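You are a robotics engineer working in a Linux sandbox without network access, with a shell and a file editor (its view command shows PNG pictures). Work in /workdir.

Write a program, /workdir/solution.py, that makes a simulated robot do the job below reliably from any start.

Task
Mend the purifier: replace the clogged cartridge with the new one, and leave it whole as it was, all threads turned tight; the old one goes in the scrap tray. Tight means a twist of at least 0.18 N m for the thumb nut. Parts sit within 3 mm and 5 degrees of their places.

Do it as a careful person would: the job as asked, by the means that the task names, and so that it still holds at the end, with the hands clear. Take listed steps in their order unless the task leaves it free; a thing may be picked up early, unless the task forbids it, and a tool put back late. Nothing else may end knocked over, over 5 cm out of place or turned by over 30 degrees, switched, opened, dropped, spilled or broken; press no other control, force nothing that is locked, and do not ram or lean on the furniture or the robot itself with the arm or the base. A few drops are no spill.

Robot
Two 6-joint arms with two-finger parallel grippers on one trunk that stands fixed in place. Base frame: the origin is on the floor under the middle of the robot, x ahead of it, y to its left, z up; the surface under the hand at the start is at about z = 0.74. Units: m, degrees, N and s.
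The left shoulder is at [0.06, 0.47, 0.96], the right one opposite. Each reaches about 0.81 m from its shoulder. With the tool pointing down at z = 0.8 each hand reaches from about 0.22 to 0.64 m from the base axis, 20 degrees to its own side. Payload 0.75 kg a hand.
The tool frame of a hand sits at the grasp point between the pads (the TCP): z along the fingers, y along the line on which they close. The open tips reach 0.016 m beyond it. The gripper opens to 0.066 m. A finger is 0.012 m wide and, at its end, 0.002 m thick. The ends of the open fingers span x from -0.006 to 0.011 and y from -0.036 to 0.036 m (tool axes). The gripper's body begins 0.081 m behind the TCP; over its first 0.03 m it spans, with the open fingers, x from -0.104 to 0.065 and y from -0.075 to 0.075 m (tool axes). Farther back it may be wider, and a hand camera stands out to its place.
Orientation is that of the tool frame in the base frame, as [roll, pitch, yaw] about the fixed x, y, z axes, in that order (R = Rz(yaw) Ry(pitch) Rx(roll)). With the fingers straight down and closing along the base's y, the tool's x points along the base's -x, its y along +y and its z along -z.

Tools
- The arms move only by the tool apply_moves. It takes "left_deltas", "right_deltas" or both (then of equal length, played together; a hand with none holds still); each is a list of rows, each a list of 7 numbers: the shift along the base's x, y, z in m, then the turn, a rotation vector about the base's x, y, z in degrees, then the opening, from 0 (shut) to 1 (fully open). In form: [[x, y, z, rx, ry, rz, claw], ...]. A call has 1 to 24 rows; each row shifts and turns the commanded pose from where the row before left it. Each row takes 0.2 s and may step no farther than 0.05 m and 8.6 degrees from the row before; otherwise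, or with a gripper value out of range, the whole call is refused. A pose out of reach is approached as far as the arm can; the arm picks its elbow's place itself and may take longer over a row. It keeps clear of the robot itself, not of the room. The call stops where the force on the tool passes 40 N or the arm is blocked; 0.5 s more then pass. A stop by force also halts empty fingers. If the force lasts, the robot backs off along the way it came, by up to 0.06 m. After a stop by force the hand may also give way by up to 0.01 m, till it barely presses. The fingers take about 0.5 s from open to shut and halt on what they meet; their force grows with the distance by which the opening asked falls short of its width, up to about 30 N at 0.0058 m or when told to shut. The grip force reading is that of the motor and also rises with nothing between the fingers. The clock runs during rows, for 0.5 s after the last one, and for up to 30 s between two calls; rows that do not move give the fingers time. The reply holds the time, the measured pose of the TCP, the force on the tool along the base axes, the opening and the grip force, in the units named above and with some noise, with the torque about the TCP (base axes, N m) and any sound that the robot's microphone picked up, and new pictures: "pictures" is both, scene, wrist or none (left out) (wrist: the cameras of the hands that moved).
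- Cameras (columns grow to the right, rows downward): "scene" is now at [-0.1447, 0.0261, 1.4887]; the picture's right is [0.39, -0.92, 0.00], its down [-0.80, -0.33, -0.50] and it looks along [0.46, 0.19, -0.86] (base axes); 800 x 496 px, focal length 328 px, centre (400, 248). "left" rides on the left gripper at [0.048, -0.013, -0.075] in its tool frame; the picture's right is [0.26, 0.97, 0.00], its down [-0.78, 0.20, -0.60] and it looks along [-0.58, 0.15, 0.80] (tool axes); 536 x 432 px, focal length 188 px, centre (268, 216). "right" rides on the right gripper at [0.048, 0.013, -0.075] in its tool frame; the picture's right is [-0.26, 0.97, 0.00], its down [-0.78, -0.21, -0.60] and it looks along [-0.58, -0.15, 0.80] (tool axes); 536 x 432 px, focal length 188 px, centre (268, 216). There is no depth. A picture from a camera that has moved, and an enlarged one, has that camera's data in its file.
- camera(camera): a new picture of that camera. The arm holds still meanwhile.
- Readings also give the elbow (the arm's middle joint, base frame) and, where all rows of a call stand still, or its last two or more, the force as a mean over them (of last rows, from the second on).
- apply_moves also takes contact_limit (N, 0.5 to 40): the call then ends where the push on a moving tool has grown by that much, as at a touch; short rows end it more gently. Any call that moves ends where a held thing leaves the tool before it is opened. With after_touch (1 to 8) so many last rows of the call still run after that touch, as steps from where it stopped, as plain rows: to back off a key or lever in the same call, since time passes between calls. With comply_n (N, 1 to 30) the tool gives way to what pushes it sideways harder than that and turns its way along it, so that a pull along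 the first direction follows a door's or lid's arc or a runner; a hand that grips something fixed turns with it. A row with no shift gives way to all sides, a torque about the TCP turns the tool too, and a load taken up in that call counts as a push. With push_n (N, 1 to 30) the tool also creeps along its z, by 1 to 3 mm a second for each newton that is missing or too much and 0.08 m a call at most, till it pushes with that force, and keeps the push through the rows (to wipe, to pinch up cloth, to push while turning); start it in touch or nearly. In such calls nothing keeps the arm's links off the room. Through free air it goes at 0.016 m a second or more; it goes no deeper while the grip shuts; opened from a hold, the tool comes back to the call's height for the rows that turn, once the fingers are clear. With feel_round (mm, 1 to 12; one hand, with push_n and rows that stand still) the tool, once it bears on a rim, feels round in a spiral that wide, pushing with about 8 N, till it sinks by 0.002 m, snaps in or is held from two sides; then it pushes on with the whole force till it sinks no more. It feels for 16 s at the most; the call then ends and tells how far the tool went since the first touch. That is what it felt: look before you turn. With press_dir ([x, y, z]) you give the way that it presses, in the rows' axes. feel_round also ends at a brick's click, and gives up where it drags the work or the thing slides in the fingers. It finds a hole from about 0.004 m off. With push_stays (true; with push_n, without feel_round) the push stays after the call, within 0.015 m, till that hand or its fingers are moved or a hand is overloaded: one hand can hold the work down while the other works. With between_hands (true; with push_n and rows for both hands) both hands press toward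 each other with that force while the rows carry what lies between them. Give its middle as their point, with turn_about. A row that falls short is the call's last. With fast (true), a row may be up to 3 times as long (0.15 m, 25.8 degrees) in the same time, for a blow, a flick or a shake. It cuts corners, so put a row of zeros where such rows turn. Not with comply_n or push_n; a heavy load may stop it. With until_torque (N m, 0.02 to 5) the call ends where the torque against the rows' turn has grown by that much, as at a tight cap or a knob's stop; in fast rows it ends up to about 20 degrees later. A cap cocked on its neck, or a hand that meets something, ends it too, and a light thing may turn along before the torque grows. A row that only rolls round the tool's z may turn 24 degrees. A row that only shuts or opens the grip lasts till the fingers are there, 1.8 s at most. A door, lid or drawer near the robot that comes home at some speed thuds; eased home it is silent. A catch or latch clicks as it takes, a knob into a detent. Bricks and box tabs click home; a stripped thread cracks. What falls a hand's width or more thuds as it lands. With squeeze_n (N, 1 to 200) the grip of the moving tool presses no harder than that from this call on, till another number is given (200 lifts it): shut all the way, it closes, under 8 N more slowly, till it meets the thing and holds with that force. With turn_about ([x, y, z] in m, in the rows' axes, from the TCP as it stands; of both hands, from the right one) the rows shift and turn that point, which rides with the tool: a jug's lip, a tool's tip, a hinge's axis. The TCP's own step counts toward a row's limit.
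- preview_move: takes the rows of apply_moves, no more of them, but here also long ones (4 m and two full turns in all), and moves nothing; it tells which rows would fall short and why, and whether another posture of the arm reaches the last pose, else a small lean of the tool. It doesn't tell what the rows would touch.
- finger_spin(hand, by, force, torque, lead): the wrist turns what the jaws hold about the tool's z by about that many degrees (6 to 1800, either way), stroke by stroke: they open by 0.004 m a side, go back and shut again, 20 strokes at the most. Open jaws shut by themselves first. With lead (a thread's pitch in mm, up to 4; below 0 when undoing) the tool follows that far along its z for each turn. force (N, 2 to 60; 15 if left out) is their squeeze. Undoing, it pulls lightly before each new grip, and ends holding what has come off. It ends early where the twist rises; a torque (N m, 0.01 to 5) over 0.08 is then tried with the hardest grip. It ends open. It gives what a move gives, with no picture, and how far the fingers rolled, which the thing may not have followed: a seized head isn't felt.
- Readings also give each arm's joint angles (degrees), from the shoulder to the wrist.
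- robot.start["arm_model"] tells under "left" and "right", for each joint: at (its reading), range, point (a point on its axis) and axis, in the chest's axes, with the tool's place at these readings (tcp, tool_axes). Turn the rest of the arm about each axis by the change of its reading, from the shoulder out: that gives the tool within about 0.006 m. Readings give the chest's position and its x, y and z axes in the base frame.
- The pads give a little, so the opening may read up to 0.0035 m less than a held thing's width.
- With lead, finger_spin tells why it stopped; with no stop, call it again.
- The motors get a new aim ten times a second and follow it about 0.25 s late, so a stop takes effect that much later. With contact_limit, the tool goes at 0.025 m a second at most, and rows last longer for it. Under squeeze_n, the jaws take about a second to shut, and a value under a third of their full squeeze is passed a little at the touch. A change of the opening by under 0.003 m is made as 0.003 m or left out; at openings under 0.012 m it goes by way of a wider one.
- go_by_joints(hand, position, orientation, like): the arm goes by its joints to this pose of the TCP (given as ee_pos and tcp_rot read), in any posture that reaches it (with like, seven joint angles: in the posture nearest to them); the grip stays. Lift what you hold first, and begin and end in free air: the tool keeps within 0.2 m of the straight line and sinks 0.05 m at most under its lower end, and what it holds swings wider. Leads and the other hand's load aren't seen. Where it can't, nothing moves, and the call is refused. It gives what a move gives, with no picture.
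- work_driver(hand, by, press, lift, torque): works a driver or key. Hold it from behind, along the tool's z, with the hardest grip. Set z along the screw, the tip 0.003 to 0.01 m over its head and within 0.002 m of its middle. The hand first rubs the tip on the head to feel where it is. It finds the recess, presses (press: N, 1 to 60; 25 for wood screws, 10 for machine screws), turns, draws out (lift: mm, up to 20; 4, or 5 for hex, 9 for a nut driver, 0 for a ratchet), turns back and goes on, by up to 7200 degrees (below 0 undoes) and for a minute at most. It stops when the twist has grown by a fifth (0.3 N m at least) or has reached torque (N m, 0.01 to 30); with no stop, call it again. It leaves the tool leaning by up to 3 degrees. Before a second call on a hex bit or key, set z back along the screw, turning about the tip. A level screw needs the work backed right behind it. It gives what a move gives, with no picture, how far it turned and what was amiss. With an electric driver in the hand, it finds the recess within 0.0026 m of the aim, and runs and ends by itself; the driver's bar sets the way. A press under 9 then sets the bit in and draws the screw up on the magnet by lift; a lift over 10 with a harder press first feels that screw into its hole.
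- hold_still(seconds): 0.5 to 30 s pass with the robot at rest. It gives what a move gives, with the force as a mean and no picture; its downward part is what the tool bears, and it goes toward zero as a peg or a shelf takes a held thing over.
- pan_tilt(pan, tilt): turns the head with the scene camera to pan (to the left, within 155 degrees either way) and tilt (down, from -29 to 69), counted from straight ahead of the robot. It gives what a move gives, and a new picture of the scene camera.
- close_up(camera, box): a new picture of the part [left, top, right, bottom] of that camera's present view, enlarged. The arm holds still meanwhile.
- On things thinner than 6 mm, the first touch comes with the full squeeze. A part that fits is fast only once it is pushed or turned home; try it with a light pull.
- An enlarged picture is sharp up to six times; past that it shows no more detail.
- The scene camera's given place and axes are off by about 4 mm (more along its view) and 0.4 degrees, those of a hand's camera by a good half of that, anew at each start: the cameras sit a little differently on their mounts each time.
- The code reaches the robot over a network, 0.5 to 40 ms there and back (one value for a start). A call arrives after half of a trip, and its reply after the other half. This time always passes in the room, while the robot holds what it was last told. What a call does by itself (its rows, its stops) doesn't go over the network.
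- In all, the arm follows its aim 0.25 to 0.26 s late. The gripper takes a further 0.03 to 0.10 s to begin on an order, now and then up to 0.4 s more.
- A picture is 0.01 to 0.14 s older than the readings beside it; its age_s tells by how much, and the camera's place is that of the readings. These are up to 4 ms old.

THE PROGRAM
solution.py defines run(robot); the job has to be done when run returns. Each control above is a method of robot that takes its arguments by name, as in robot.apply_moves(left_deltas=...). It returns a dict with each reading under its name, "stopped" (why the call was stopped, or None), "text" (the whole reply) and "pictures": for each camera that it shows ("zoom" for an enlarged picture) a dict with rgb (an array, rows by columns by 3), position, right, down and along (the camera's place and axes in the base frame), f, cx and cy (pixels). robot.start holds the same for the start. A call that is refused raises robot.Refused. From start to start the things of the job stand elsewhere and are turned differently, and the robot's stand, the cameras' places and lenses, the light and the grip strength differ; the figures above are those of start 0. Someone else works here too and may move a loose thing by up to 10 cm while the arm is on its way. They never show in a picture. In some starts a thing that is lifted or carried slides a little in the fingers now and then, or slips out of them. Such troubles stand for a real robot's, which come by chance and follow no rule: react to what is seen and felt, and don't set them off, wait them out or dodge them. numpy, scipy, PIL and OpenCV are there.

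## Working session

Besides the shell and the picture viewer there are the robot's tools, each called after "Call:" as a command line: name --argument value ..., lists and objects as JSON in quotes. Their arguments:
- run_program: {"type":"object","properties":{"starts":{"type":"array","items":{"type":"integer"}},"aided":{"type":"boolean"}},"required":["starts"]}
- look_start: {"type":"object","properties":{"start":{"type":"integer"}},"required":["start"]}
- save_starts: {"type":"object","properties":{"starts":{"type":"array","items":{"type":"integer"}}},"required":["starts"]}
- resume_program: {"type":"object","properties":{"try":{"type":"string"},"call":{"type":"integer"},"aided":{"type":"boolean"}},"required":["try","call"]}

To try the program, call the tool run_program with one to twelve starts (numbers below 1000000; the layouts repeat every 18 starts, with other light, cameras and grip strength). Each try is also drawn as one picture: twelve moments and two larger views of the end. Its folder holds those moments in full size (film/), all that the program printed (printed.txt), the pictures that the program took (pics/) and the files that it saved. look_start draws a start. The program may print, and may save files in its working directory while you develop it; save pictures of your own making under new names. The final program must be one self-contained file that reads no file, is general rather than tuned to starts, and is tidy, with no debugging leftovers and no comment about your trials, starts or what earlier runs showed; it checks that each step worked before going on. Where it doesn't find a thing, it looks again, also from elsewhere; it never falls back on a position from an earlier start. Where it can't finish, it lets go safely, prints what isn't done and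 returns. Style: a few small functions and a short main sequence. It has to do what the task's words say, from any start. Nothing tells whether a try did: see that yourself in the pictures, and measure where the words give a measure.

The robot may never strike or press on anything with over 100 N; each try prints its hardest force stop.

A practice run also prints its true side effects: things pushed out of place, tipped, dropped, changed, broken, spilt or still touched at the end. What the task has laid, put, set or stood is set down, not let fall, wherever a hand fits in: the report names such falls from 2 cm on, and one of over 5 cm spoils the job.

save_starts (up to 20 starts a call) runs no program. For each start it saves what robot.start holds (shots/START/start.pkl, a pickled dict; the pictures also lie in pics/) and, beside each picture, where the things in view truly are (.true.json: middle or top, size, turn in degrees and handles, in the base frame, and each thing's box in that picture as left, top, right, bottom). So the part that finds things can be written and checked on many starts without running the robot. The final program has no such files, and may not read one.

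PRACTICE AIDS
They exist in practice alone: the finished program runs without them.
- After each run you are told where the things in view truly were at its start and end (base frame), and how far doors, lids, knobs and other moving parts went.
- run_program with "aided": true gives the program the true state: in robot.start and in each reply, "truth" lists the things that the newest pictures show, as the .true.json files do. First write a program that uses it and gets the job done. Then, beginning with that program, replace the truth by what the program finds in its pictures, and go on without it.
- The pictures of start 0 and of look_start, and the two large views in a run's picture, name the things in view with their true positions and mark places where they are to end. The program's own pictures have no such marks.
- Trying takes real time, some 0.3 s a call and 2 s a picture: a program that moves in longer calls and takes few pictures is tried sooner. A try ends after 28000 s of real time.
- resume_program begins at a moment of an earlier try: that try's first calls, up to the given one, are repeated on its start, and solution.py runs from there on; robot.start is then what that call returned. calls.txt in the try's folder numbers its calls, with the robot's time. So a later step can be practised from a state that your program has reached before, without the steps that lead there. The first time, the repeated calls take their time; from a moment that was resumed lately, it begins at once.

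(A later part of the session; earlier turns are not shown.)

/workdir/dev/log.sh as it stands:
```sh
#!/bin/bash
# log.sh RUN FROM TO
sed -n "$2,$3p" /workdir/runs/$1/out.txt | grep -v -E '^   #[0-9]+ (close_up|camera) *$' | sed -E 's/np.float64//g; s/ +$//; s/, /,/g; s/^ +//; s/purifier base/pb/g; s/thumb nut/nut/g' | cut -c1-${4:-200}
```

Call:
run_program --starts '[26,28,24,21,23,18]' --aided true

```text
start 26: the program ran to its end; ended at 1014 s after 774 calls; force stops 0; side effects: none; picture: runs/035_start26/film.png
truly, at the start (base frame, m): purifier base middle [0.424, 0.094, 0.811], turned -24.0 degrees; centring ring middle [0.417, 0.097, 0.766], turned -24.0 degrees; centring ring middle [0.417, 0.097, 0.834], turned -24.0 degrees; carbon block middle [0.417, 0.097, 0.849], turned -24.0 degrees; clear housing middle [0.417, 0.097, 0.812], turned -24.0 degrees; housing lid middle [0.417, 0.097, 0.864], turned -24.0 degrees; new cartridge middle [0.403, 0.359, 0.759], turned 173.0 degrees; thumb nut middle [0.417, 0.097, 0.879], turned -24.0 degrees; clogged cartridge middle [0.417, 0.097, 0.8], turned -24.0 degrees; filter scrap top [0.339, -0.302, 0.744], turned -83.0 degrees; leaflet middle [0.546, -0.222, 0.873], turned -88.0 degrees; parts board middle [0.373, 0.253, 0.752], turned -90.0 degrees; scrap tray middle [0.339, -0.302, 0.755], turned -83.0 degrees
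truly, at the end (base frame, m): purifier base middle [0.424, 0.093, 0.811], turned -24.0 degrees; centring ring middle [0.418, 0.096, 0.766], turned -24.0 degrees; centring ring middle [0.418, 0.096, 0.834], turned -26.0 degrees; carbon block middle [0.418, 0.096, 0.849], turned -24.0 degrees; clear housing middle [0.418, 0.096, 0.812], turned -25.0 degrees; housing lid middle [0.418, 0.097, 0.864], turned -25.0 degrees; new cartridge middle [0.418, 0.096, 0.8], turned -1.0 degrees; thumb nut middle [0.417, 0.096, 0.879], turned -4.0 degrees; clogged cartridge middle [0.335, -0.304, 0.774], turned 11.0 degrees; filter scrap top [0.339, -0.301, 0.744], turned -83.0 degrees; scrap tray middle [0.339, -0.301, 0.755], turned -83.0 degrees; parts board middle [0.373, 0.253, 0.752], turned -90.0 degrees; leaflet middle [0.546, -0.222, 0.873], turned -88.0 degrees

start 28: the program ran to its end; ended at 955 s after 719 calls; force stops 0; side effects: none; picture: runs/035_start28/film.png
truly, at the start (base frame, m): purifier base middle [0.474, 0.122, 0.811], turned -113.0 degrees; centring ring middle [0.477, 0.129, 0.766], turned -113.0 degrees; centring ring middle [0.477, 0.129, 0.834], turned -113.0 degrees; carbon block middle [0.477, 0.129, 0.849], turned -113.0 degrees; clear housing middle [0.477, 0.129, 0.812], turned -113.0 degrees; housing lid middle [0.477, 0.129, 0.864], turned -113.0 degrees; new cartridge middle [0.386, 0.312, 0.78], turned -8.0 degrees; thumb nut middle [0.477, 0.129, 0.879], turned -113.0 degrees; clogged cartridge middle [0.477, 0.129, 0.8], turned -113.0 degrees; filter scrap top [0.328, -0.251, 0.744], turned -75.0 degrees; parts board middle [0.364, 0.284, 0.752], turned -89.0 degrees; leaflet middle [0.56, -0.196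, 0.873], turned -93.0 degrees; scrap tray middle [0.328, -0.251, 0.755], turned -75.0 degrees; blue towel middle [0.789, 0.232, 0.77], its own corners [[0.863, 0.337, 0.754], [0.781, 0.25, 0.741], [0.786, 0.086, 0.741], [0.717, 0.266, 0.741]], 15% lying open
truly, at the end (base frame, m): purifier base middle [0.474, 0.122, 0.811], turned -113.0 degrees; centring ring middle [0.477, 0.128, 0.766], turned -113.0 degrees; centring ring middle [0.476, 0.128, 0.834], turned -113.0 degrees; carbon block middle [0.476, 0.128, 0.849], turned -113.0 degrees; clear housing middle [0.477, 0.128, 0.812], turned -114.0 degrees; housing lid middle [0.476, 0.128, 0.864], turned -114.0 degrees; new cartridge middle [0.477, 0.128, 0.8], turned -37.0 degrees; thumb nut middle [0.477, 0.129, 0.879], turned -90.0 degrees; clogged cartridge middle [0.33, -0.257, 0.774], turned -171.0 degrees; filter scrap top [0.329, -0.25, 0.744], turned -75.0 degrees; parts board middle [0.364, 0.284, 0.752], turned -89.0 degrees; scrap tray middle [0.329, -0.25, 0.755], turned -75.0 degrees; leaflet middle [0.56, -0.196, 0.873], turned -93.0 degrees

start 24: the program ran to its end; ended at 1053 s after 1121 calls; force stops 0; side effects: none; picture: runs/035_start24/film.png
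truly, at the start (base frame, m): purifier base middle [0.413, -0.058, 0.811], turned -92.0 degrees; centring ring middle [0.413, -0.051, 0.766], turned -92.0 degrees; centring ring middle [0.413, -0.051, 0.834], turned -92.0 degrees; carbon block middle [0.413, -0.051, 0.849], turned -92.0 degrees; clear housing middle [0.413, -0.051, 0.812], turned -92.0 degrees; housing lid middle [0.413, -0.051, 0.864], turned -92.0 degrees; new cartridge middle [0.498, 0.174, 0.759], turned -50.0 degrees; thumb nut middle [0.413, -0.051, 0.879], turned -92.0 degrees; clogged cartridge middle [0.413, -0.051, 0.8], turned -92.0 degrees; filter scrap top [0.375, -0.411, 0.744], turned -85.0 degrees; leaflet middle [0.61, -0.274, 0.873], turned -93.0 degrees; scrap tray middle [0.375, -0.411, 0.755], turned -85.0 degrees; parts board middle [0.419, 0.102, 0.752], turned -56.0 degrees
truly, at the end (base frame, m): purifier base middle [0.413, -0.058, 0.811], turned -92.0 degrees; centring ring middle [0.413, -0.051, 0.766], turned -92.0 degrees; centring ring middle [0.983, 0.264, 0.757], turned -163.0 degrees; carbon block middle [0.291, -0.543, 0.751], turned -67.0 degrees; clear housing middle [0.297, -0.093, 0.79], turned -24.0 degrees; housing lid middle [0.297, -0.093, 0.842], turned -24.0 degrees; new cartridge middle [0.414, -0.05, 0.8], turned 64.0 degrees; thumb nut middle [0.409, -0.554, 0.747], turned 92.0 degrees; clogged cartridge middle [0.361, -0.394, 0.774], turned -83.0 degrees; filter scrap top [0.375, -0.411, 0.744], turned -85.0 degrees; scrap tray middle [0.375, -0.411, 0.755], turned -85.0 degrees; leaflet middle [0.61, -0.274, 0.873], turned -93.0 degrees; parts board middle [0.419, 0.102, 0.752], turned -56.0 degrees

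start 21: the program ran to its end; ended at 921 s after 727 calls; force stops 0; side effects: none; picture: runs/035_start21/film.png
truly, at the start (base frame, m): purifier base middle [0.336, 0.028, 0.811], turned -55.0 degrees; centring ring middle [0.331, 0.035, 0.766], turned -55.0 degrees; centring ring middle [0.331, 0.035, 0.834], turned -55.0 degrees; carbon block middle [0.331, 0.035, 0.849], turned -55.0 degrees; clear housing middle [0.331, 0.035, 0.812], turned -55.0 degrees; housing lid middle [0.331, 0.035, 0.864], turned -55.0 degrees; new cartridge middle [0.32, 0.219, 0.78], turned 138.0 degrees; thumb nut middle [0.331, 0.035, 0.879], turned -55.0 degrees; clogged cartridge middle [0.331, 0.035, 0.8], turned -55.0 degrees; filter scrap top [0.347, -0.356, 0.744], turned -66.0 degrees; parts board middle [0.36, 0.2, 0.752], turned -73.0 degrees; scrap tray middle [0.347, -0.356, 0.755], turned -66.0 degrees; leaflet middle [0.573, -0.287, 0.873], turned -97.0 degrees
truly, at the end (base frame, m): purifier base middle [0.335, 0.028, 0.811], turned -55.0 degrees; centring ring middle [0.331, 0.034, 0.766], turned -55.0 degrees; centring ring middle [0.332, 0.034, 0.834], turned -55.0 degrees; carbon block middle [0.332, 0.034, 0.849], turned -54.0 degrees; clear housing middle [0.332, 0.034, 0.812], turned -55.0 degrees; housing lid middle [0.332, 0.034, 0.864], turned -56.0 degrees; new cartridge middle [0.332, 0.034, 0.8], turned -175.0 degrees; thumb nut middle [0.331, 0.035, 0.879], turned -46.0 degrees; clogged cartridge middle [0.349, -0.362, 0.774], turned 167.0 degrees; filter scrap top [0.349, -0.356, 0.744], turned -66.0 degrees; scrap tray middle [0.349, -0.356, 0.755], turned -66.0 degrees; parts board middle [0.36, 0.2, 0.752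], turned -73.0 degrees; leaflet middle [0.573, -0.287, 0.873], turned -97.0 degrees

start 23: the program ran to its end; ended at 933 s after 733 calls; force stops 0; side effects: none; picture: runs/035_start23/film.png
truly, at the start (base frame, m): purifier base middle [0.358, 0.121, 0.811], turned -131.0 degrees; centring ring middle [0.363, 0.127, 0.766], turned -131.0 degrees; centring ring middle [0.363, 0.127, 0.834], turned -131.0 degrees; carbon block middle [0.363, 0.127, 0.849], turned -131.0 degrees; clear housing middle [0.363, 0.127, 0.812], turned -131.0 degrees; housing lid middle [0.363, 0.127, 0.864], turned -131.0 degrees; new cartridge middle [0.459, 0.324, 0.78], turned 142.0 degrees; thumb nut middle [0.363, 0.127, 0.879], turned -131.0 degrees; clogged cartridge middle [0.363, 0.127, 0.8], turned -131.0 degrees; filter scrap top [0.375, -0.232, 0.744], turned -96.0 degrees; parts board middle [0.408, 0.291, 0.752], turned -104.0 degrees; scrap tray middle [0.375, -0.232, 0.755], turned -96.0 degrees; leaflet middle [0.591, -0.189, 0.873], turned -86.0 degrees
truly, at the end (base frame, m): purifier base middle [0.358, 0.121, 0.811], turned -131.0 degrees; centring ring middle [0.364, 0.126, 0.766], turned -131.0 degrees; centring ring middle [0.364, 0.126, 0.834], turned -131.0 degrees; carbon block middle [0.364, 0.126, 0.849], turned -131.0 degrees; clear housing middle [0.364, 0.127, 0.812], turned -136.0 degrees; housing lid middle [0.364, 0.126, 0.864], turned -135.0 degrees; new cartridge middle [0.364, 0.126, 0.8], turned 147.0 degrees; thumb nut middle [0.363, 0.127, 0.879], turned -125.0 degrees; clogged cartridge middle [0.378, -0.241, 0.774], turned 164.0 degrees; filter scrap top [0.375, -0.232, 0.744], turned -96.0 degrees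; scrap tray middle [0.375, -0.232, 0.755], turned -96.0 degrees; parts board middle [0.408, 0.291, 0.752], turned -104.0 degrees; leaflet middle [0.591, -0.189, 0.873], turned -86.0 degrees

start 18: the program ran to its end; ended at 928 s after 721 calls; force stops 0; side effects: none; picture: runs/035_start18/film.png
truly, at the start (base frame, m): purifier base middle [0.506, 0.182, 0.811], turned -75.0 degrees; centring ring middle [0.504, 0.189, 0.766], turned -75.0 degrees; centring ring middle [0.504, 0.189, 0.834], turned -75.0 degrees; carbon block middle [0.504, 0.189, 0.849], turned -75.0 degrees; clear housing middle [0.504, 0.189, 0.812], turned -75.0 degrees; housing lid middle [0.504, 0.189, 0.864], turned -75.0 degrees; new cartridge middle [0.442, 0.328, 0.78], turned 44.0 degrees; thumb nut middle [0.504, 0.189, 0.879], turned -75.0 degrees; clogged cartridge middle [0.504, 0.189, 0.8], turned -75.0 degrees; filter scrap top [0.411, -0.176, 0.744], turned -96.0 degrees; scrap tray middle [0.411, -0.176, 0.755], turned -96.0 degrees; parts board middle [0.41, 0.336, 0.752], turned -91.0 degrees; leaflet middle [0.608, -0.157, 0.873], turned -90.0 degrees
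truly, at the end (base frame, m): purifier base middle [0.507, 0.182, 0.811], turned -75.0 degrees; centring ring middle [0.505, 0.188, 0.766], turned -75.0 degrees; centring ring middle [0.505, 0.188, 0.834], turned -74.0 degrees; carbon block middle [0.505, 0.188, 0.849], turned -74.0 degrees; clear housing middle [0.505, 0.188, 0.812], turned -74.0 degrees; housing lid middle [0.505, 0.188, 0.864], turned -75.0 degrees; new cartridge middle [0.505, 0.189, 0.8], turned 31.0 degrees; thumb nut middle [0.505, 0.189, 0.879], turned -78.0 degrees; clogged cartridge middle [0.413, -0.178, 0.774], turned 172.0 degrees; filter scrap top [0.411, -0.176, 0.744], turned -96.0 degrees; parts board middle [0.41, 0.336, 0.752], turned -91.0 degrees; scrap tray middle [0.411, -0.176, 0.755], turned -96.0 degrees
```

```bash
cd /workdir; cat part1.py part2.py part3.py > solution.py && python dev/undefined.py; for i in 1 2 3; do cp part$i.py dev/part${i}_v14.py; done; for s in 26 28 24 21 23 18; do echo "=== $s"; grep -E "^< confirm|^STALE|^ASIDE|^!!|Traceback|Error|^> recheck" runs/035_start$s/out.txt | sed -E 's/np.float64//g; s/np.(True|False)_/\1/g; s/thumb nut/nut/g; s/, /,/g; s/< confirm//; s/array//g' | cut -c1-190 | awk '/^ \(False/{n++; next} {if(n)print "  ["n" rejected]"; n=0; print}' | uniq -c | sed -E 's/^ +1 //' | head -16; done; f=runs/035_start24/out.txt; a=$(grep -n "^!! Mishap" $f | head -1 | cut -d: -f1); dev/log.sh 035_start24 $((a-14)) $((a+3)) 170
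```

```text
unused set() lines 1566 long []
=== 26
 (True,'new cartridge','left',[413.5,327.4,761.8],True,False,[(0.36),(0.72)])
ASIDE [0.3001 0.3186 0.7415] [0.3  0.09 0.74] [('carbon block',([0.29,0.21,0.74])),('housing',([0.5 ,0.24,0.74])),('nut',([0.34,0.  ,0.74]))]
STALE [0.4104 0.237  0.7409]
!! Mishap: stale on purpose
 (True,'housing','left',[500.2,238.4,740.4],False,False,[(0.71),(0.78)])
=== 28
 (True,'new cartridge','left',[386.4,314.0,753.4],False,False,[(0.52),(0.77)])
ASIDE [0.3864 0.314  0.7534] [0.47 0.29 0.74] [('carbon block',([0.3 ,0.37,0.74])),('housing',([0.32,0.14,0.74])),('nut',([0.47,0.38,0.74]))]
STALE [0.3559 0.2229 0.7407]
!! Mishap: stale on purpose
 (True,'housing','left',[321.0,140.9,740.4],False,False,[(0.79),(0.75)])
=== 24
 (True,'new cartridge','left',[476.6,161.8,760.6],True,False,[(0.3),(0.66)])
ASIDE [ 0.3197 -0.2706  0.7415] [ 0.41 -0.27  0.74] [('carbon block',([ 0.3 ,-0.54, 0.74])),('housing',([ 0.3 ,-0.09, 0.74])),('nut',([ 0.42,-0.55, 0.74]))]
!! Mishap: the centring ring slipped out of the fingers
  [1 rejected]
!! Mishap: the centring ring is nowhere to be seen
> recheck  centring ring
 (True,'housing','right',[300.9,-88.0,739.9],False,False,[(0.77),(0.78)])
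  [1 rejected]
!! Mishap: the centring ring is nowhere to be seen
> recheck  centring ring
 (True,'housing','right',[301.0,-88.2,740.2],False,False,[(0.76),(0.76)])
  [1 rejected]
!! Mishap: the centring ring is nowhere to be seen
> recheck  centring ring
 (True,'housing','right',[300.9,-88.1,740.2],False,False,[(0.77),(0.77)])
  [1 rejected]
=== 21
 (True,'new cartridge','left',[323.7,218.2,753.4],False,False,[(0.43),(0.76)])
ASIDE [0.3237 0.2182 0.7534] [0.25 0.27 0.74] [('carbon block',([0.46,0.27,0.74])),('housing',([0.26,0.15,0.74])),('nut',([0.48,0.19,0.74]))]
STALE [0.2895 0.0646 0.74  ]
!! Mishap: stale on purpose
 (True,'housing','left',[260.2,150.0,739.8],False,False,[(0.88),(0.83)])
=== 23
 (True,'new cartridge','left',[459.4,324.0,751.9],False,False,[(0.35),(0.75)])
ASIDE [0.4594 0.324  0.7519] [0.49 0.15 0.74] [('carbon block',([0.32,0.37,0.74])),('housing',([0.26,0.23,0.74])),('nut',([0.5 ,0.23,0.74]))]
STALE [0.2846 0.3186 0.7399]
!! Mishap: stale on purpose
 (True,'housing','left',[262.8,233.4,740.0],False,False,[(0.8),(0.77)])
=== 18
 (True,'new cartridge','left',[443.9,333.9,752.6],False,False,[(0.37),(0.76)])
ASIDE [0.4439 0.3339 0.7526] [0.5  0.42 0.74] [('carbon block',([0.32,0.42,0.74])),('housing',([0.32,0.19,0.74])),('nut',([0.31,0.34,0.74]))]
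STALE [0.374  0.2627 0.7404]
!! Mishap: stale on purpose
 (True,'housing','left',[320.4,189.6,739.4],False,False,[(0.85),(0.81)])
#498 t=627.1 r p=[303.9,-542.3,60.3] F=[1.3,-0.3,1.9] Mz=-0.02 j4=149.6 j7=0.0 w=0.05
#499 t=628.5 r p=[303.6,-540.7,48.2] F=[-1.2,-0.2,0.6] Mz=-0.01 j4=150.3 j7=-1.0 w=0.05
#500 t=629.4 r p=[302.3,-540.5,42.9] F=[-1.0,0.0,2.4] Mz=-0.06 j4=150.3 j7=-0.9 w=0.05
#501 t=630.3 r p=[304.8,-541.4,44.3] F=[-3.0,1.3,0.4] Mz=0.01 j4=149.2 j7=-0.8 w=0.05
#502 t=631.2 r p=[303.9,-541.4,44.3] F=[-0.8,0.4,-1.1] Mz=-0.04 j4=149.2 j7=-0.8 w=0.05
> take  right centring ring
#503 t=632.6 r p=[303.6,-541.9,44.3] F=[-0.6,-0.7,0.4] Mz=-0.03 j4=149.0 j7=0.7 w=0.0322 {'squeeze_n': 200}
< take ([4.9,0.0,19.7],[-180.1,-1.3,-983.6])
#504 t=634.6 r p=[305.4,-542.4,76.8] F=[1.0,-0.2,-3.5] Mz=0.01 j4=149.1 j7=-0.5 w=0.0322
> thread  centring ring
> over_rod
#505 t=636.5 r p=[303.0,-542.2,187.3] F=[-0.9,-1.1,-2.8] Mz=0.04 j4=139.9 j7=0.2 w=0.0322
#506 t=637.2 r p=[303.2,-542.1,187.8] F=[1.5,0.3,-1.9] Mz=0.01 j4=139.9 j7=0.0 w=0.0322 {'position': [0.29633392986091256,-0.5463253605066456,0.930338508088282],'like': [
#507 t=641.0 r p=[415.7,-45.5,186.2] F=[0.9,-0.2,0.8] Mz=0.0 j4=56.8 j7=65.2 w=0.0  stopped in row 18 (right hand): the held thing left the tool; the commanded pose is no
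!! Mishap: the centring ring slipped out of the fingers
> back_off  left
> back_off  right
#508 t=641.9 r p=[415.7,-45.6,186.2] F=[-1.2,-1.6,-0.7] Mz=0.02 j4=56.8 j7=65.2 w=0.0
```

```bash
cd /workdir && wc -l solution.py && python dev/undefined.py; cat part1.py part2.py part3.py | diff - solution.py && echo same; ls runs | tail -5; grep -n "harness\|truth\|open(" solution.py | head
```

```text
1566 solution.py
unused set() lines 1566 long []
same
035_start21
035_start23
035_start24
035_start26
035_start28
```

Call:
run_program --starts '[500,501,502,503,504,505,506,507,508,509,510,511]'

```text
start 500: the program ran to its end; ended at 901 s after 692 calls; force stops 0; side effects: none; picture: runs/036_start500/film.png
truly, at the start (base frame, m): purifier base middle [0.354, 0.072, 0.811], turned -55.0 degrees; centring ring middle [0.35, 0.078, 0.766], turned -55.0 degrees; centring ring middle [0.35, 0.078, 0.834], turned -55.0 degrees; carbon block middle [0.35, 0.078, 0.849], turned -55.0 degrees; clear housing middle [0.35, 0.078, 0.812], turned -55.0 degrees; housing lid middle [0.35, 0.078, 0.864], turned -55.0 degrees; new cartridge middle [0.502, 0.281, 0.78], turned -128.0 degrees; thumb nut middle [0.35, 0.078, 0.879], turned -55.0 degrees; clogged cartridge middle [0.35, 0.078, 0.8], turned -55.0 degrees; filter scrap top [0.499, -0.309, 0.744], turned -105.0 degrees; scrap tray middle [0.499, -0.309, 0.755], turned -105.0 degrees; leaflet middle [0.728, -0.16, 0.873], turned -89.0 degrees; parts board middle [0.484, 0.256, 0.752], turned -109.0 degrees
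truly, at the end (base frame, m): purifier base middle [0.353, 0.072, 0.811], turned -56.0 degrees; centring ring middle [0.349, 0.078, 0.766], turned -56.0 degrees; centring ring middle [0.349, 0.078, 0.834], turned -69.0 degrees; carbon block middle [0.349, 0.078, 0.849], turned -68.0 degrees; clear housing middle [0.35, 0.078, 0.812], turned -52.0 degrees; housing lid middle [0.35, 0.078, 0.864], turned -52.0 degrees; new cartridge middle [0.349, 0.077, 0.8], turned -98.0 degrees; thumb nut middle [0.349, 0.078, 0.879], turned -55.0 degrees; clogged cartridge middle [0.5, -0.311, 0.774], turned 157.0 degrees; filter scrap top [0.499, -0.309, 0.744], turned -105.0 degrees; parts board middle [0.484, 0.256, 0.752], turned -109.0 degrees; scrap tray middle [0.499, -0.309, 0.755], turned -105.0 degrees

start 501: the program ran to its end; ended at 1029 s after 785 calls; force stops 0; side effects: none; picture: runs/036_start501/film.png
truly, at the start (base frame, m): purifier base middle [0.383, 0.022, 0.811], turned -97.0 degrees; centring ring middle [0.384, 0.029, 0.766], turned -97.0 degrees; centring ring middle [0.384, 0.029, 0.834], turned -97.0 degrees; carbon block middle [0.384, 0.029, 0.849], turned -97.0 degrees; clear housing middle [0.384, 0.029, 0.812], turned -97.0 degrees; housing lid middle [0.384, 0.029, 0.864], turned -97.0 degrees; new cartridge middle [0.442, 0.33, 0.759], turned -166.0 degrees; thumb nut middle [0.384, 0.029, 0.879], turned -97.0 degrees; clogged cartridge middle [0.384, 0.029, 0.8], turned -97.0 degrees; filter scrap top [0.438, -0.282, 0.744], turned -98.0 degrees; parts board middle [0.5, 0.217, 0.752], turned -98.0 degrees; scrap tray middle [0.438, -0.282, 0.755], turned -98.0 degrees; leaflet middle [0.703, -0.132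, 0.873], turned -85.0 degrees
truly, at the end (base frame, m): purifier base middle [0.383, 0.022, 0.811], turned -97.0 degrees; centring ring middle [0.384, 0.029, 0.766], turned -97.0 degrees; centring ring middle [0.384, 0.029, 0.834], turned -97.0 degrees; carbon block middle [0.383, 0.029, 0.849], turned -97.0 degrees; clear housing middle [0.383, 0.028, 0.812], turned -97.0 degrees; housing lid middle [0.383, 0.029, 0.864], turned -97.0 degrees; new cartridge middle [0.383, 0.029, 0.8], turned 97.0 degrees; thumb nut middle [0.384, 0.029, 0.879], turned -71.0 degrees; clogged cartridge middle [0.441, -0.28, 0.774], turned 174.0 degrees; filter scrap top [0.438, -0.282, 0.744], turned -98.0 degrees; scrap tray middle [0.438, -0.282, 0.755], turned -98.0 degrees; parts board middle [0.5, 0.217, 0.752], turned -98.0 degrees

start 502: the program ran to its end; ended at 998 s after 726 calls; force stops 0; side effects: none; picture: runs/036_start502/film.png
truly, at the start (base frame, m): purifier base middle [0.355, 0.131, 0.811], turned -43.0 degrees; centring ring middle [0.349, 0.136, 0.834], turned -43.0 degrees; carbon block middle [0.349, 0.136, 0.849], turned -43.0 degrees; clear housing middle [0.349, 0.136, 0.812], turned -43.0 degrees; housing lid middle [0.349, 0.136, 0.864], turned -43.0 degrees; new cartridge middle [0.393, 0.423, 0.76], turned 4.0 degrees; thumb nut middle [0.349, 0.136, 0.879], turned -43.0 degrees; clogged cartridge middle [0.349, 0.136, 0.8], turned -43.0 degrees; filter scrap top [0.347, -0.173, 0.744], turned -62.0 degrees; scrap tray middle [0.347, -0.173, 0.755], turned -62.0 degrees; parts board middle [0.417, 0.318, 0.752], turned -90.0 degrees; leaflet middle [0.622, -0.151, 0.873], turned -89.0 degrees
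truly, at the end (base frame, m): purifier base middle [0.354, 0.131, 0.811], turned -44.0 degrees; centring ring middle [0.349, 0.136, 0.834], turned -42.0 degrees; carbon block middle [0.349, 0.136, 0.849], turned -44.0 degrees; clear housing middle [0.348, 0.137, 0.812], turned -44.0 degrees; housing lid middle [0.348, 0.136, 0.864], turned -44.0 degrees; new cartridge middle [0.35, 0.136, 0.8], turned -48.0 degrees; thumb nut middle [0.349, 0.136, 0.879], turned -37.0 degrees; clogged cartridge middle [0.349, -0.179, 0.774], turned -156.0 degrees; filter scrap top [0.347, -0.173, 0.744], turned -62.0 degrees; parts board middle [0.417, 0.318, 0.752], turned -90.0 degrees; scrap tray middle [0.347, -0.173, 0.755], turned -62.0 degrees

start 503: the program ran to its end; ended at 996 s after 787 calls; force stops 0; side effects: none; picture: runs/036_start503/film.png
truly, at the start (base frame, m): purifier base middle [0.361, 0.06, 0.811], turned -76.0 degrees; centring ring middle [0.359, 0.067, 0.766], turned -76.0 degrees; centring ring middle [0.359, 0.067, 0.834], turned -76.0 degrees; carbon block middle [0.359, 0.067, 0.849], turned -76.0 degrees; clear housing middle [0.359, 0.067, 0.812], turned -76.0 degrees; housing lid middle [0.359, 0.067, 0.864], turned -76.0 degrees; new cartridge middle [0.401, 0.265, 0.78], turned 110.0 degrees; thumb nut middle [0.359, 0.067, 0.879], turned -76.0 degrees; clogged cartridge middle [0.359, 0.067, 0.8], turned -76.0 degrees; filter scrap top [0.397, -0.268, 0.744], turned -112.0 degrees; parts board middle [0.408, 0.3, 0.752], turned -90.0 degrees; scrap tray middle [0.397, -0.268, 0.755], turned -112.0 degrees; leaflet middle [0.608, -0.133, 0.873], turned -90.0 degrees
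truly, at the end (base frame, m): purifier base middle [0.358, 0.064, 0.811], turned -77.0 degrees; centring ring middle [0.357, 0.071, 0.766], turned -77.0 degrees; centring ring middle [0.357, 0.072, 0.834], turned -152.0 degrees; carbon block middle [0.356, 0.072, 0.849], turned -82.0 degrees; clear housing middle [0.357, 0.071, 0.812], turned -80.0 degrees; housing lid middle [0.357, 0.071, 0.864], turned -80.0 degrees; new cartridge middle [0.357, 0.071, 0.8], turned 130.0 degrees; thumb nut middle [0.356, 0.072, 0.879], turned -70.0 degrees; clogged cartridge middle [0.398, -0.269, 0.774], turned 130.0 degrees; filter scrap top [0.397, -0.268, 0.744], turned -112.0 degrees; parts board middle [0.408, 0.3, 0.752], turned -90.0 degrees; scrap tray middle [0.397, -0.268, 0.755], turned -112.0 degrees
Mishap: the centring ring slipped out of the fingers
Mishap: the centring ring slipped out of the fingers
Mishap: the thumb nut slipped out of the fingers

start 504: the program ran to its end; ended at 847 s after 665 calls; force stops 0; side effects: none; picture: runs/036_start504/film.png
truly, at the start (base frame, m): purifier base middle [0.506, 0.182, 0.811], turned -75.0 degrees; centring ring middle [0.504, 0.189, 0.834], turned -75.0 degrees; carbon block middle [0.504, 0.189, 0.849], turned -75.0 degrees; clear housing middle [0.504, 0.189, 0.812], turned -75.0 degrees; housing lid middle [0.504, 0.189, 0.864], turned -75.0 degrees; new cartridge middle [0.442, 0.328, 0.78], turned 44.0 degrees; thumb nut middle [0.504, 0.189, 0.879], turned -75.0 degrees; clogged cartridge middle [0.504, 0.189, 0.8], turned -75.0 degrees; filter scrap top [0.411, -0.176, 0.744], turned -96.0 degrees; parts board middle [0.41, 0.336, 0.752], turned -91.0 degrees; scrap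 tray middle [0.411, -0.176, 0.755], turned -96.0 degrees; leaflet middle [0.608, -0.157, 0.873], turned -90.0 degrees
truly, at the end (base frame, m): purifier base middle [0.507, 0.181, 0.811], turned -75.0 degrees; centring ring middle [0.505, 0.189, 0.834], turned -74.0 degrees; carbon block middle [0.504, 0.189, 0.849], turned -74.0 degrees; clear housing middle [0.506, 0.189, 0.812], turned -75.0 degrees; housing lid middle [0.505, 0.189, 0.864], turned -76.0 degrees; new cartridge middle [0.506, 0.189, 0.8], turned 48.0 degrees; thumb nut middle [0.505, 0.189, 0.879], turned -51.0 degrees; clogged cartridge middle [0.412, -0.18, 0.774], turned 170.0 degrees; filter scrap top [0.411, -0.176, 0.744], turned -96.0 degrees; parts board middle [0.41, 0.336, 0.752], turned -91.0 degrees; scrap tray middle [0.411, -0.176, 0.755], turned -96.0 degrees

start 505: the program ran to its end; ended at 995 s after 745 calls; force stops 0; side effects: none; picture: runs/036_start505/film.png
truly, at the start (base frame, m): purifier base middle [0.352, 0.033, 0.811], turned -126.0 degrees; centring ring middle [0.356, 0.039, 0.766], turned -126.0 degrees; centring ring middle [0.356, 0.039, 0.834], turned -126.0 degrees; carbon block middle [0.356, 0.039, 0.849], turned -126.0 degrees; clear housing middle [0.356, 0.039, 0.812], turned -126.0 degrees; housing lid middle [0.356, 0.039, 0.864], turned -126.0 degrees; new cartridge middle [0.416, 0.297, 0.759], turned 4.0 degrees; thumb nut middle [0.356, 0.039, 0.879], turned -126.0 degrees; clogged cartridge middle [0.356, 0.039, 0.8], turned -126.0 degrees; filter scrap top [0.379, -0.326, 0.744], turned -71.0 degrees; scrap tray middle [0.379, -0.326, 0.755], turned -71.0 degrees; parts board middle [0.407, 0.195,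 0.752], turned -91.0 degrees; leaflet middle [0.623, -0.235, 0.873], turned -94.0 degrees
truly, at the end (base frame, m): purifier base middle [0.347, 0.032, 0.811], turned -131.0 degrees; centring ring middle [0.352, 0.038, 0.766], turned -131.0 degrees; centring ring middle [0.352, 0.038, 0.834], turned -132.0 degrees; carbon block middle [0.353, 0.038, 0.849], turned -133.0 degrees; clear housing middle [0.353, 0.038, 0.812], turned -131.0 degrees; housing lid middle [0.352, 0.038, 0.864], turned -132.0 degrees; new cartridge middle [0.352, 0.037, 0.8], turned -46.0 degrees; thumb nut middle [0.352, 0.038, 0.879], turned -110.0 degrees; clogged cartridge middle [0.381, -0.341, 0.774], turned 169.0 degrees; filter scrap top [0.379, -0.326, 0.744], turned -71.0 degrees; scrap tray middle [0.379, -0.326, 0.755], turned -71.0 degrees; parts board middle [0.407, 0.195, 0.752], turned -91.0 degrees; leaflet middle [0.623, -0.235, 0.873], turned -94.0 degrees

start 506: the program ran to its end; ended at 1101 s after 865 calls; force stops 0; side effects: none; picture: runs/036_start506/film.png
truly, at the start (base frame, m): purifier base middle [0.378, -0.032, 0.811], turned -63.0 degrees; centring ring middle [0.375, -0.025, 0.766], turned -63.0 degrees; centring ring middle [0.375, -0.025, 0.834], turned -63.0 degrees; carbon block middle [0.375, -0.025, 0.849], turned -63.0 degrees; clear housing middle [0.375, -0.025, 0.812], turned -63.0 degrees; housing lid middle [0.375, -0.025, 0.864], turned -63.0 degrees; new cartridge middle [0.476, 0.297, 0.78], turned 63.0 degrees; thumb nut middle [0.375, -0.025, 0.879], turned -63.0 degrees; clogged cartridge middle [0.375, -0.025, 0.8], turned -63.0 degrees; filter scrap top [0.415, -0.267, 0.744], turned -92.0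 degrees; scrap tray middle [0.415, -0.267, 0.755], turned -92.0 degrees; parts board middle [0.501, 0.253, 0.752], turned -122.0 degrees; leaflet middle [0.661, -0.204, 0.873], turned -83.0 degrees
truly, at the end (base frame, m): purifier base middle [0.376, -0.031, 0.811], turned -62.0 degrees; centring ring middle [0.373, -0.025, 0.766], turned -62.0 degrees; centring ring middle [0.373, -0.024, 0.834], turned -63.0 degrees; carbon block middle [0.373, -0.025, 0.849], turned -64.0 degrees; clear housing middle [0.373, -0.024, 0.812], turned -62.0 degrees; housing lid middle [0.373, -0.024, 0.864], turned -63.0 degrees; new cartridge middle [0.372, -0.024, 0.8], turned 24.0 degrees; thumb nut middle [0.373, -0.024, 0.879], turned -53.0 degrees; clogged cartridge middle [0.415, -0.273, 0.774], turned -43.0 degrees; filter scrap top [0.415, -0.267, 0.744], turned -92.0 degrees; scrap tray middle [0.415, -0.267, 0.755], turned -92.0 degrees; parts board middle [0.501, 0.253, 0.752], turned -122.0 degrees
Mishap: the thumb nut slipped out of the fingers

start 507: the program ran to its end; ended at 884 s after 682 calls; force stops 0; side effects: none; picture: runs/036_start507/film.png
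truly, at the start (base frame, m): purifier base middle [0.336, 0.028, 0.811], turned -55.0 degrees; centring ring middle [0.331, 0.035, 0.766], turned -55.0 degrees; centring ring middle [0.331, 0.035, 0.834], turned -55.0 degrees; carbon block middle [0.331, 0.035, 0.849], turned -55.0 degrees; clear housing middle [0.331, 0.035, 0.812], turned -55.0 degrees; housing lid middle [0.331, 0.035, 0.864], turned -55.0 degrees; new cartridge middle [0.32, 0.219, 0.78], turned 138.0 degrees; thumb nut middle [0.331, 0.035, 0.879], turned -55.0 degrees; clogged cartridge middle [0.331, 0.035, 0.8], turned -55.0 degrees; filter scrap top [0.347, -0.356, 0.744], turned -66.0 degrees; parts board middle [0.36, 0.2, 0.752], turned -73.0 degrees; scrap tray middle [0.347, -0.356, 0.755], turned -66.0 degrees; leaflet middle [0.573, -0.287, 0.873], turned -97.0 degrees
truly, at the end (base frame, m): purifier base middle [0.335, 0.028, 0.811], turned -55.0 degrees; centring ring middle [0.331, 0.035, 0.766], turned -56.0 degrees; centring ring middle [0.331, 0.034, 0.834], turned -56.0 degrees; carbon block middle [0.331, 0.034, 0.849], turned -53.0 degrees; clear housing middle [0.331, 0.034, 0.812], turned -56.0 degrees; housing lid middle [0.331, 0.035, 0.864], turned -56.0 degrees; new cartridge middle [0.331, 0.034, 0.8], turned -101.0 degrees; thumb nut middle [0.331, 0.035, 0.879], turned -45.0 degrees; clogged cartridge middle [0.349, -0.358, 0.774], turned -175.0 degrees; scrap tray middle [0.347, -0.356, 0.755], turned -66.0 degrees; parts board middle [0.36, 0.2, 0.752], turned -73.0 degrees; leaflet middle [0.573, -0.287, 0.873], turned -97.0 degrees

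start 508: the program ran to its end; ended at 1031 s after 794 calls; force stops 0; side effects: none; picture: runs/036_start508/film.png
truly, at the start (base frame, m): purifier base middle [0.479, 0.078, 0.811], turned -138.0 degrees; centring ring middle [0.485, 0.083, 0.834], turned -138.0 degrees; carbon block middle [0.485, 0.083, 0.849], turned -138.0 degrees; clear housing middle [0.485, 0.083, 0.812], turned -138.0 degrees; housing lid middle [0.485, 0.083, 0.864], turned -138.0 degrees; new cartridge middle [0.512, 0.219, 0.759], turned 82.0 degrees; thumb nut middle [0.485, 0.083, 0.879], turned -138.0 degrees; clogged cartridge middle [0.485, 0.083, 0.8], turned -138.0 degrees; filter scrap top [0.375, -0.314, 0.744], turned -70.0 degrees; parts board middle [0.408, 0.25, 0.752], turned -90.0 degrees; scrap tray middle [0.375, -0.314, 0.755], turned -70.0 degrees; leaflet middle [0.625, -0.253, 0.873], turned -82.0 degrees
truly, at the end (base frame, m): purifier base middle [0.477, 0.081, 0.811], turned -137.0 degrees; centring ring middle [0.482, 0.086, 0.766], turned -137.0 degrees; centring ring middle [0.482, 0.086, 0.834], turned -135.0 degrees; carbon block middle [0.482, 0.086, 0.849], turned -54.0 degrees; clear housing middle [0.483, 0.086, 0.812], turned -137.0 degrees; housing lid middle [0.482, 0.086, 0.864], turned -138.0 degrees; new cartridge middle [0.483, 0.085, 0.8], turned -103.0 degrees; thumb nut middle [0.482, 0.086, 0.879], turned -19.0 degrees; clogged cartridge middle [0.382, -0.319, 0.774], turned -168.0 degrees; filter scrap top [0.375, -0.314, 0.744], turned -70.0 degrees; scrap tray middle [0.375, -0.314, 0.755], turned -70.0 degrees; parts board middle [0.408, 0.25, 0.752], turned -90.0 degrees; leaflet middle [0.625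, -0.253, 0.873], turned -82.0 degrees
Mishap: the carbon block is not where it was

start 509: the program ran to its end; ended at 881 s after 667 calls; force stops 0; side effects: none; picture: runs/036_start509/film.png
truly, at the start (base frame, m): purifier base middle [0.358, 0.121, 0.811], turned -131.0 degrees; centring ring middle [0.363, 0.127, 0.834], turned -131.0 degrees; carbon block middle [0.363, 0.127, 0.849], turned -131.0 degrees; clear housing middle [0.363, 0.127, 0.812], turned -131.0 degrees; housing lid middle [0.363, 0.127, 0.864], turned -131.0 degrees; new cartridge middle [0.459, 0.324, 0.78], turned 142.0 degrees; thumb nut middle [0.363, 0.127, 0.879], turned -131.0 degrees; clogged cartridge middle [0.363, 0.127, 0.8], turned -131.0 degrees; filter scrap top [0.375, -0.232, 0.744], turned -96.0 degrees; parts board middle [0.408, 0.291, 0.752], turned -104.0 degrees; scrap tray middle [0.375, -0.232, 0.755], turned -96.0 degrees; leaflet middle [0.591, -0.189, 0.873], turned -86.0 degrees
truly, at the end (base frame, m): purifier base middle [0.358, 0.121, 0.811], turned -131.0 degrees; clear housing middle [0.363, 0.125, 0.812], turned -132.0 degrees; housing lid middle [0.363, 0.126, 0.864], turned -132.0 degrees; new cartridge middle [0.364, 0.126, 0.8], turned 98.0 degrees; thumb nut middle [0.363, 0.126, 0.879], turned -123.0 degrees; clogged cartridge middle [0.379, -0.231, 0.774], turned -165.0 degrees; filter scrap top [0.375, -0.231, 0.744], turned -96.0 degrees; scrap tray middle [0.375, -0.231, 0.755], turned -96.0 degrees; parts board middle [0.408, 0.291, 0.752], turned -104.0 degrees; leaflet middle [0.591, -0.189, 0.873], turned -86.0 degrees

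start 510: the program ran to its end; ended at 1000 s after 755 calls; force stops 0; side effects: none; picture: runs/036_start510/film.png
truly, at the start (base frame, m): purifier base middle [0.413, -0.058, 0.811], turned -92.0 degrees; centring ring middle [0.413, -0.051, 0.766], turned -92.0 degrees; centring ring middle [0.413, -0.051, 0.834], turned -92.0 degrees; carbon block middle [0.413, -0.051, 0.849], turned -92.0 degrees; clear housing middle [0.413, -0.051, 0.812], turned -92.0 degrees; housing lid middle [0.413, -0.051, 0.864], turned -92.0 degrees; new cartridge middle [0.498, 0.174, 0.759], turned -50.0 degrees; thumb nut middle [0.413, -0.051, 0.879], turned -92.0 degrees; clogged cartridge middle [0.413, -0.051, 0.8], turned -92.0 degrees; filter scrap top [0.375, -0.411, 0.744], turned -85.0 degrees; parts board middle [0.419, 0.102, 0.752], turned -56.0 degrees; leaflet middle [0.61, -0.274, 0.873], turned -93.0 degrees; scrap tray middle [0.375, -0.411, 0.755], turned -85.0 degrees
truly, at the end (base frame, m): purifier base middle [0.413, -0.058, 0.811], turned -92.0 degrees; centring ring middle [0.413, -0.051, 0.766], turned -92.0 degrees; centring ring middle [0.413, -0.051, 0.834], turned -93.0 degrees; carbon block middle [0.414, -0.05, 0.849], turned -80.0 degrees; clear housing middle [0.413, -0.05, 0.812], turned -67.0 degrees; housing lid middle [0.413, -0.051, 0.864], turned -5.0 degrees; new cartridge middle [0.414, -0.052, 0.8], turned 64.0 degrees; thumb nut middle [0.414, -0.051, 0.879], turned -160.0 degrees; clogged cartridge middle [0.373, -0.4, 0.774], turned -68.0 degrees; filter scrap top [0.376, -0.411, 0.744], turned -85.0 degrees; scrap tray middle [0.376, -0.411, 0.755], turned -85.0 degrees; leaflet middle [0.61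, -0.274, 0.873], turned -93.0 degrees; parts board middle [0.419, 0.102, 0.752], turned -56.0 degrees

start 511: the program ran to its end; ended at 900 s after 701 calls; force stops 0; side effects: none; picture: runs/036_start511/film.png
truly, at the start (base frame, m): purifier base middle [0.398, 0.077, 0.811], turned -118.0 degrees; centring ring middle [0.401, 0.084, 0.766], turned -118.0 degrees; centring ring middle [0.401, 0.084, 0.834], turned -118.0 degrees; carbon block middle [0.401, 0.084, 0.849], turned -118.0 degrees; clear housing middle [0.401, 0.084, 0.812], turned -118.0 degrees; housing lid middle [0.401, 0.084, 0.864], turned -118.0 degrees; new cartridge middle [0.453, 0.271, 0.78], turned 61.0 degrees; thumb nut middle [0.401, 0.084, 0.879], turned -118.0 degrees; clogged cartridge middle [0.401, 0.084, 0.8], turned -118.0 degrees; parts board middle [0.485, 0.251, 0.752], turned -79.0 degrees; scrap tray middle [0.459, -0.314, 0.755], turned -91.0 degrees
truly, at the end (base frame, m): purifier base middle [0.398, 0.077, 0.811], turned -118.0 degrees; centring ring middle [0.402, 0.083, 0.766], turned -118.0 degrees; centring ring middle [0.402, 0.083, 0.834], turned -118.0 degrees; carbon block middle [0.402, 0.083, 0.849], turned -118.0 degrees; clear housing middle [0.401, 0.083, 0.812], turned -120.0 degrees; housing lid middle [0.401, 0.083, 0.864], turned -112.0 degrees; new cartridge middle [0.402, 0.083, 0.8], turned 39.0 degrees; thumb nut middle [0.401, 0.083, 0.879], turned -98.0 degrees; clogged cartridge middle [0.46, -0.321, 0.774], turned -179.0 degrees; filter scrap top [0.459, -0.314, 0.744], turned -91.0 degrees; scrap tray middle [0.459, -0.314, 0.755], turned -91.0 degrees; parts board middle [0.485, 0.251, 0.752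], turned -79.0 degrees
Mishap: the housing slipped out of the fingers
```

```bash
cd /workdir && for d in runs/036_start*; do echo "== $d"; cat $d/printed.txt | tail -12; done; ls runs/036_start500
```

```text
== runs/036_start500
== runs/036_start501
== runs/036_start502
== runs/036_start503
Mishap: the centring ring slipped out of the fingers
Mishap: the centring ring slipped out of the fingers
Mishap: the thumb nut slipped out of the fingers
== runs/036_start504
== runs/036_start505
== runs/036_start506
Mishap: the thumb nut slipped out of the fingers
== runs/036_start507
== runs/036_start508
Mishap: the carbon block is not where it was
== runs/036_start509
== runs/036_start510
== runs/036_start511
Mishap: the housing slipped out of the fingers
calls.txt
film
film.png
pics
printed.txt
solution.py
```

View /workdir/runs/036_start503/film.png

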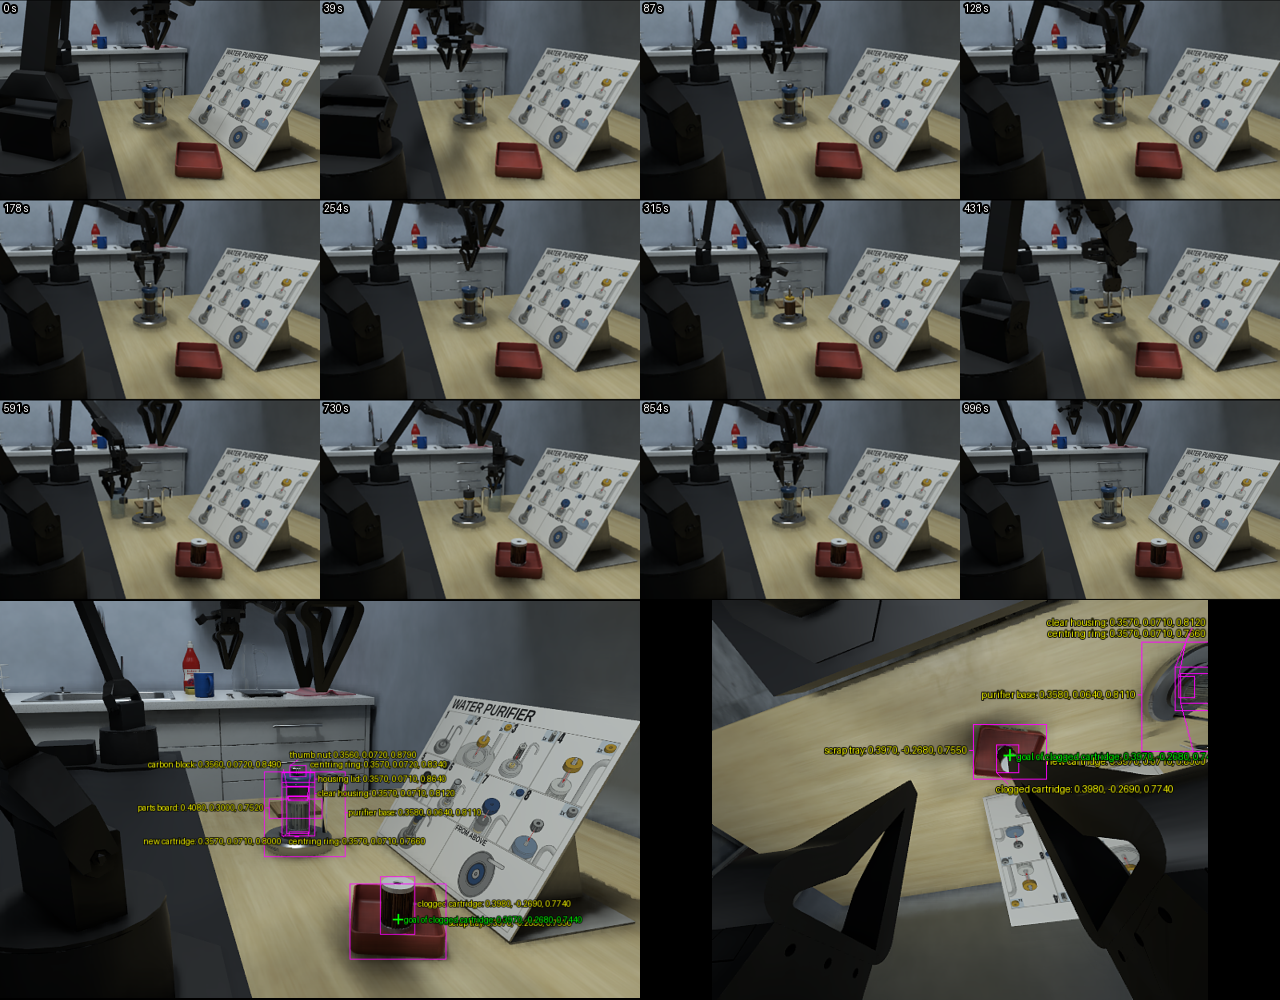

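```bash
cd /workdir && tail -25 runs/036_start500/calls.txt | cut -c1-260; grep -n "def tighten" -A60 solution.py | head -130
```

```text
668 849.1 s apply_moves
669 854.4 s apply_moves
670 859.7 s apply_moves
671 865.0 s apply_moves
672 873.2 s apply_moves
673 876.9 s apply_moves
674 877.8 s apply_moves
675 878.7 s apply_moves
676 882.0 s apply_moves
677 882.1 s close_up
678 882.2 s close_up
679 883.2 s apply_moves
680 884.1 s apply_moves
681 885.1 s apply_moves
682 886.5 s apply_moves
683 887.4 s apply_moves
684 890.6 s apply_moves
685 891.3 s apply_moves
686 892.0 s apply_moves
687 892.8 s apply_moves
688 893.7 s apply_moves
689 894.6 s apply_moves
690 896.7 s apply_moves
691 897.5 s go_by_joints
692 901.2 s apply_moves
1420:def tighten(bench):
1421-    """Run the nut down, slowly near its seat, and turn on till the wrist reads well over the twist asked."""
1422-    arm, nut = bench.worker, bench.nut
1423-    if nut not in bench.stack:
1424-        carry(bench, nut, start_nut)
1425-    for _ in range(16):
1426-        grip_nut(bench, STROKE)
1427-        stopped = not arm.roll(-STROKE - arm.twist, step=3 if nut.lift < 0.0035 else 15, until_torque=0.2)
1428-        for _ in range(10):
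1429-            if arm.torque > TIGHT or not stopped and arm.torque < 0.12:
1430-                break
1431-            arm.roll(-1.5)
1432-        tight = arm.torque > TIGHT
1433-        nut.lift -= LEAD * (not stopped)
1434-        arm.release(nut.opening)
1435-        if tight and nut.lift > 0.005:
1436-            raise Trouble("the thumb nut jams above its seat")
1437-        if tight:
1438-            return
1439-    raise Trouble("the thumb nut does not get tight")
1440-
1441-
1442-# ---- The job ----
1443-
1444-def carry(bench, part, deliver):
1445-    """Take a part from wherever it is now, unless a hand has it already, and deliver it."""
1446-    if part is bench.lid and bench.housing.shape is HOUSING:
1447-        return
1448-    if deliver is thread and part in bench.stack and is_seated(bench, part):
1449-        return
1450-    if part is bench.nut and part in bench.stack:
1451-        unscrew(bench)
1452-    if part is bench.new:
1453-        make_ready(bench, part)
1454-    if not bench.holder(part):
1455-        pick(bench, bench.nearest_arm(part.foot) if part is bench.old and part in bench.loose else bench.worker, part)
1456-    deliver(bench, part)
1457-
1458-
1459-def back_off(bench, arm):
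1460-    """After a mishap: note where a lost load must have gone, and get the hand clear."""
1461-    if arm.lost_load:
1462-        part = arm.load
1463-        let_go(arm)
1464-        on_rod = np.linalg.norm((part.foot - bench.body.foot)[:2]) < 0.008 and part.foot[2] < TABLE + ROD + 0.012
1465-        (bench.stack if on_rod else bench.loose).append(part)
1466-        part.foot, part.axes = np.r_[part.foot[:2], TABLE], np.eye(3)
1467-    if not arm.load and arm.claw < 0.5:
1468-        arm.grip(max(0.045, arm.width + 0.012))
1469-    p, R = arm.pose
1470-    if p[2] < 1.0 and R[2, 2] < -0.7:
1471-        arm.move(p + UP * 0.05, R, step=0.012, touch=True)
1472-    elif R[2, 2] > -0.7 and not arm.load:
1473-        arm.move(p - 0.05 * R[:, 2], R, step=0.012, touch=True)
1474-
1475-
1476-def look_for(bench, part):
1477-    """Free the hand and find a stray part: on the rod if it was last near there, else on the table."""
1478-    if bench.holder(bench.lid):
1479-        set_down(bench, bench.worker, free_spot(bench, bench.worker, bench.lid, bench.lean, [bench.housing]))
1480-    last = part.foot
```

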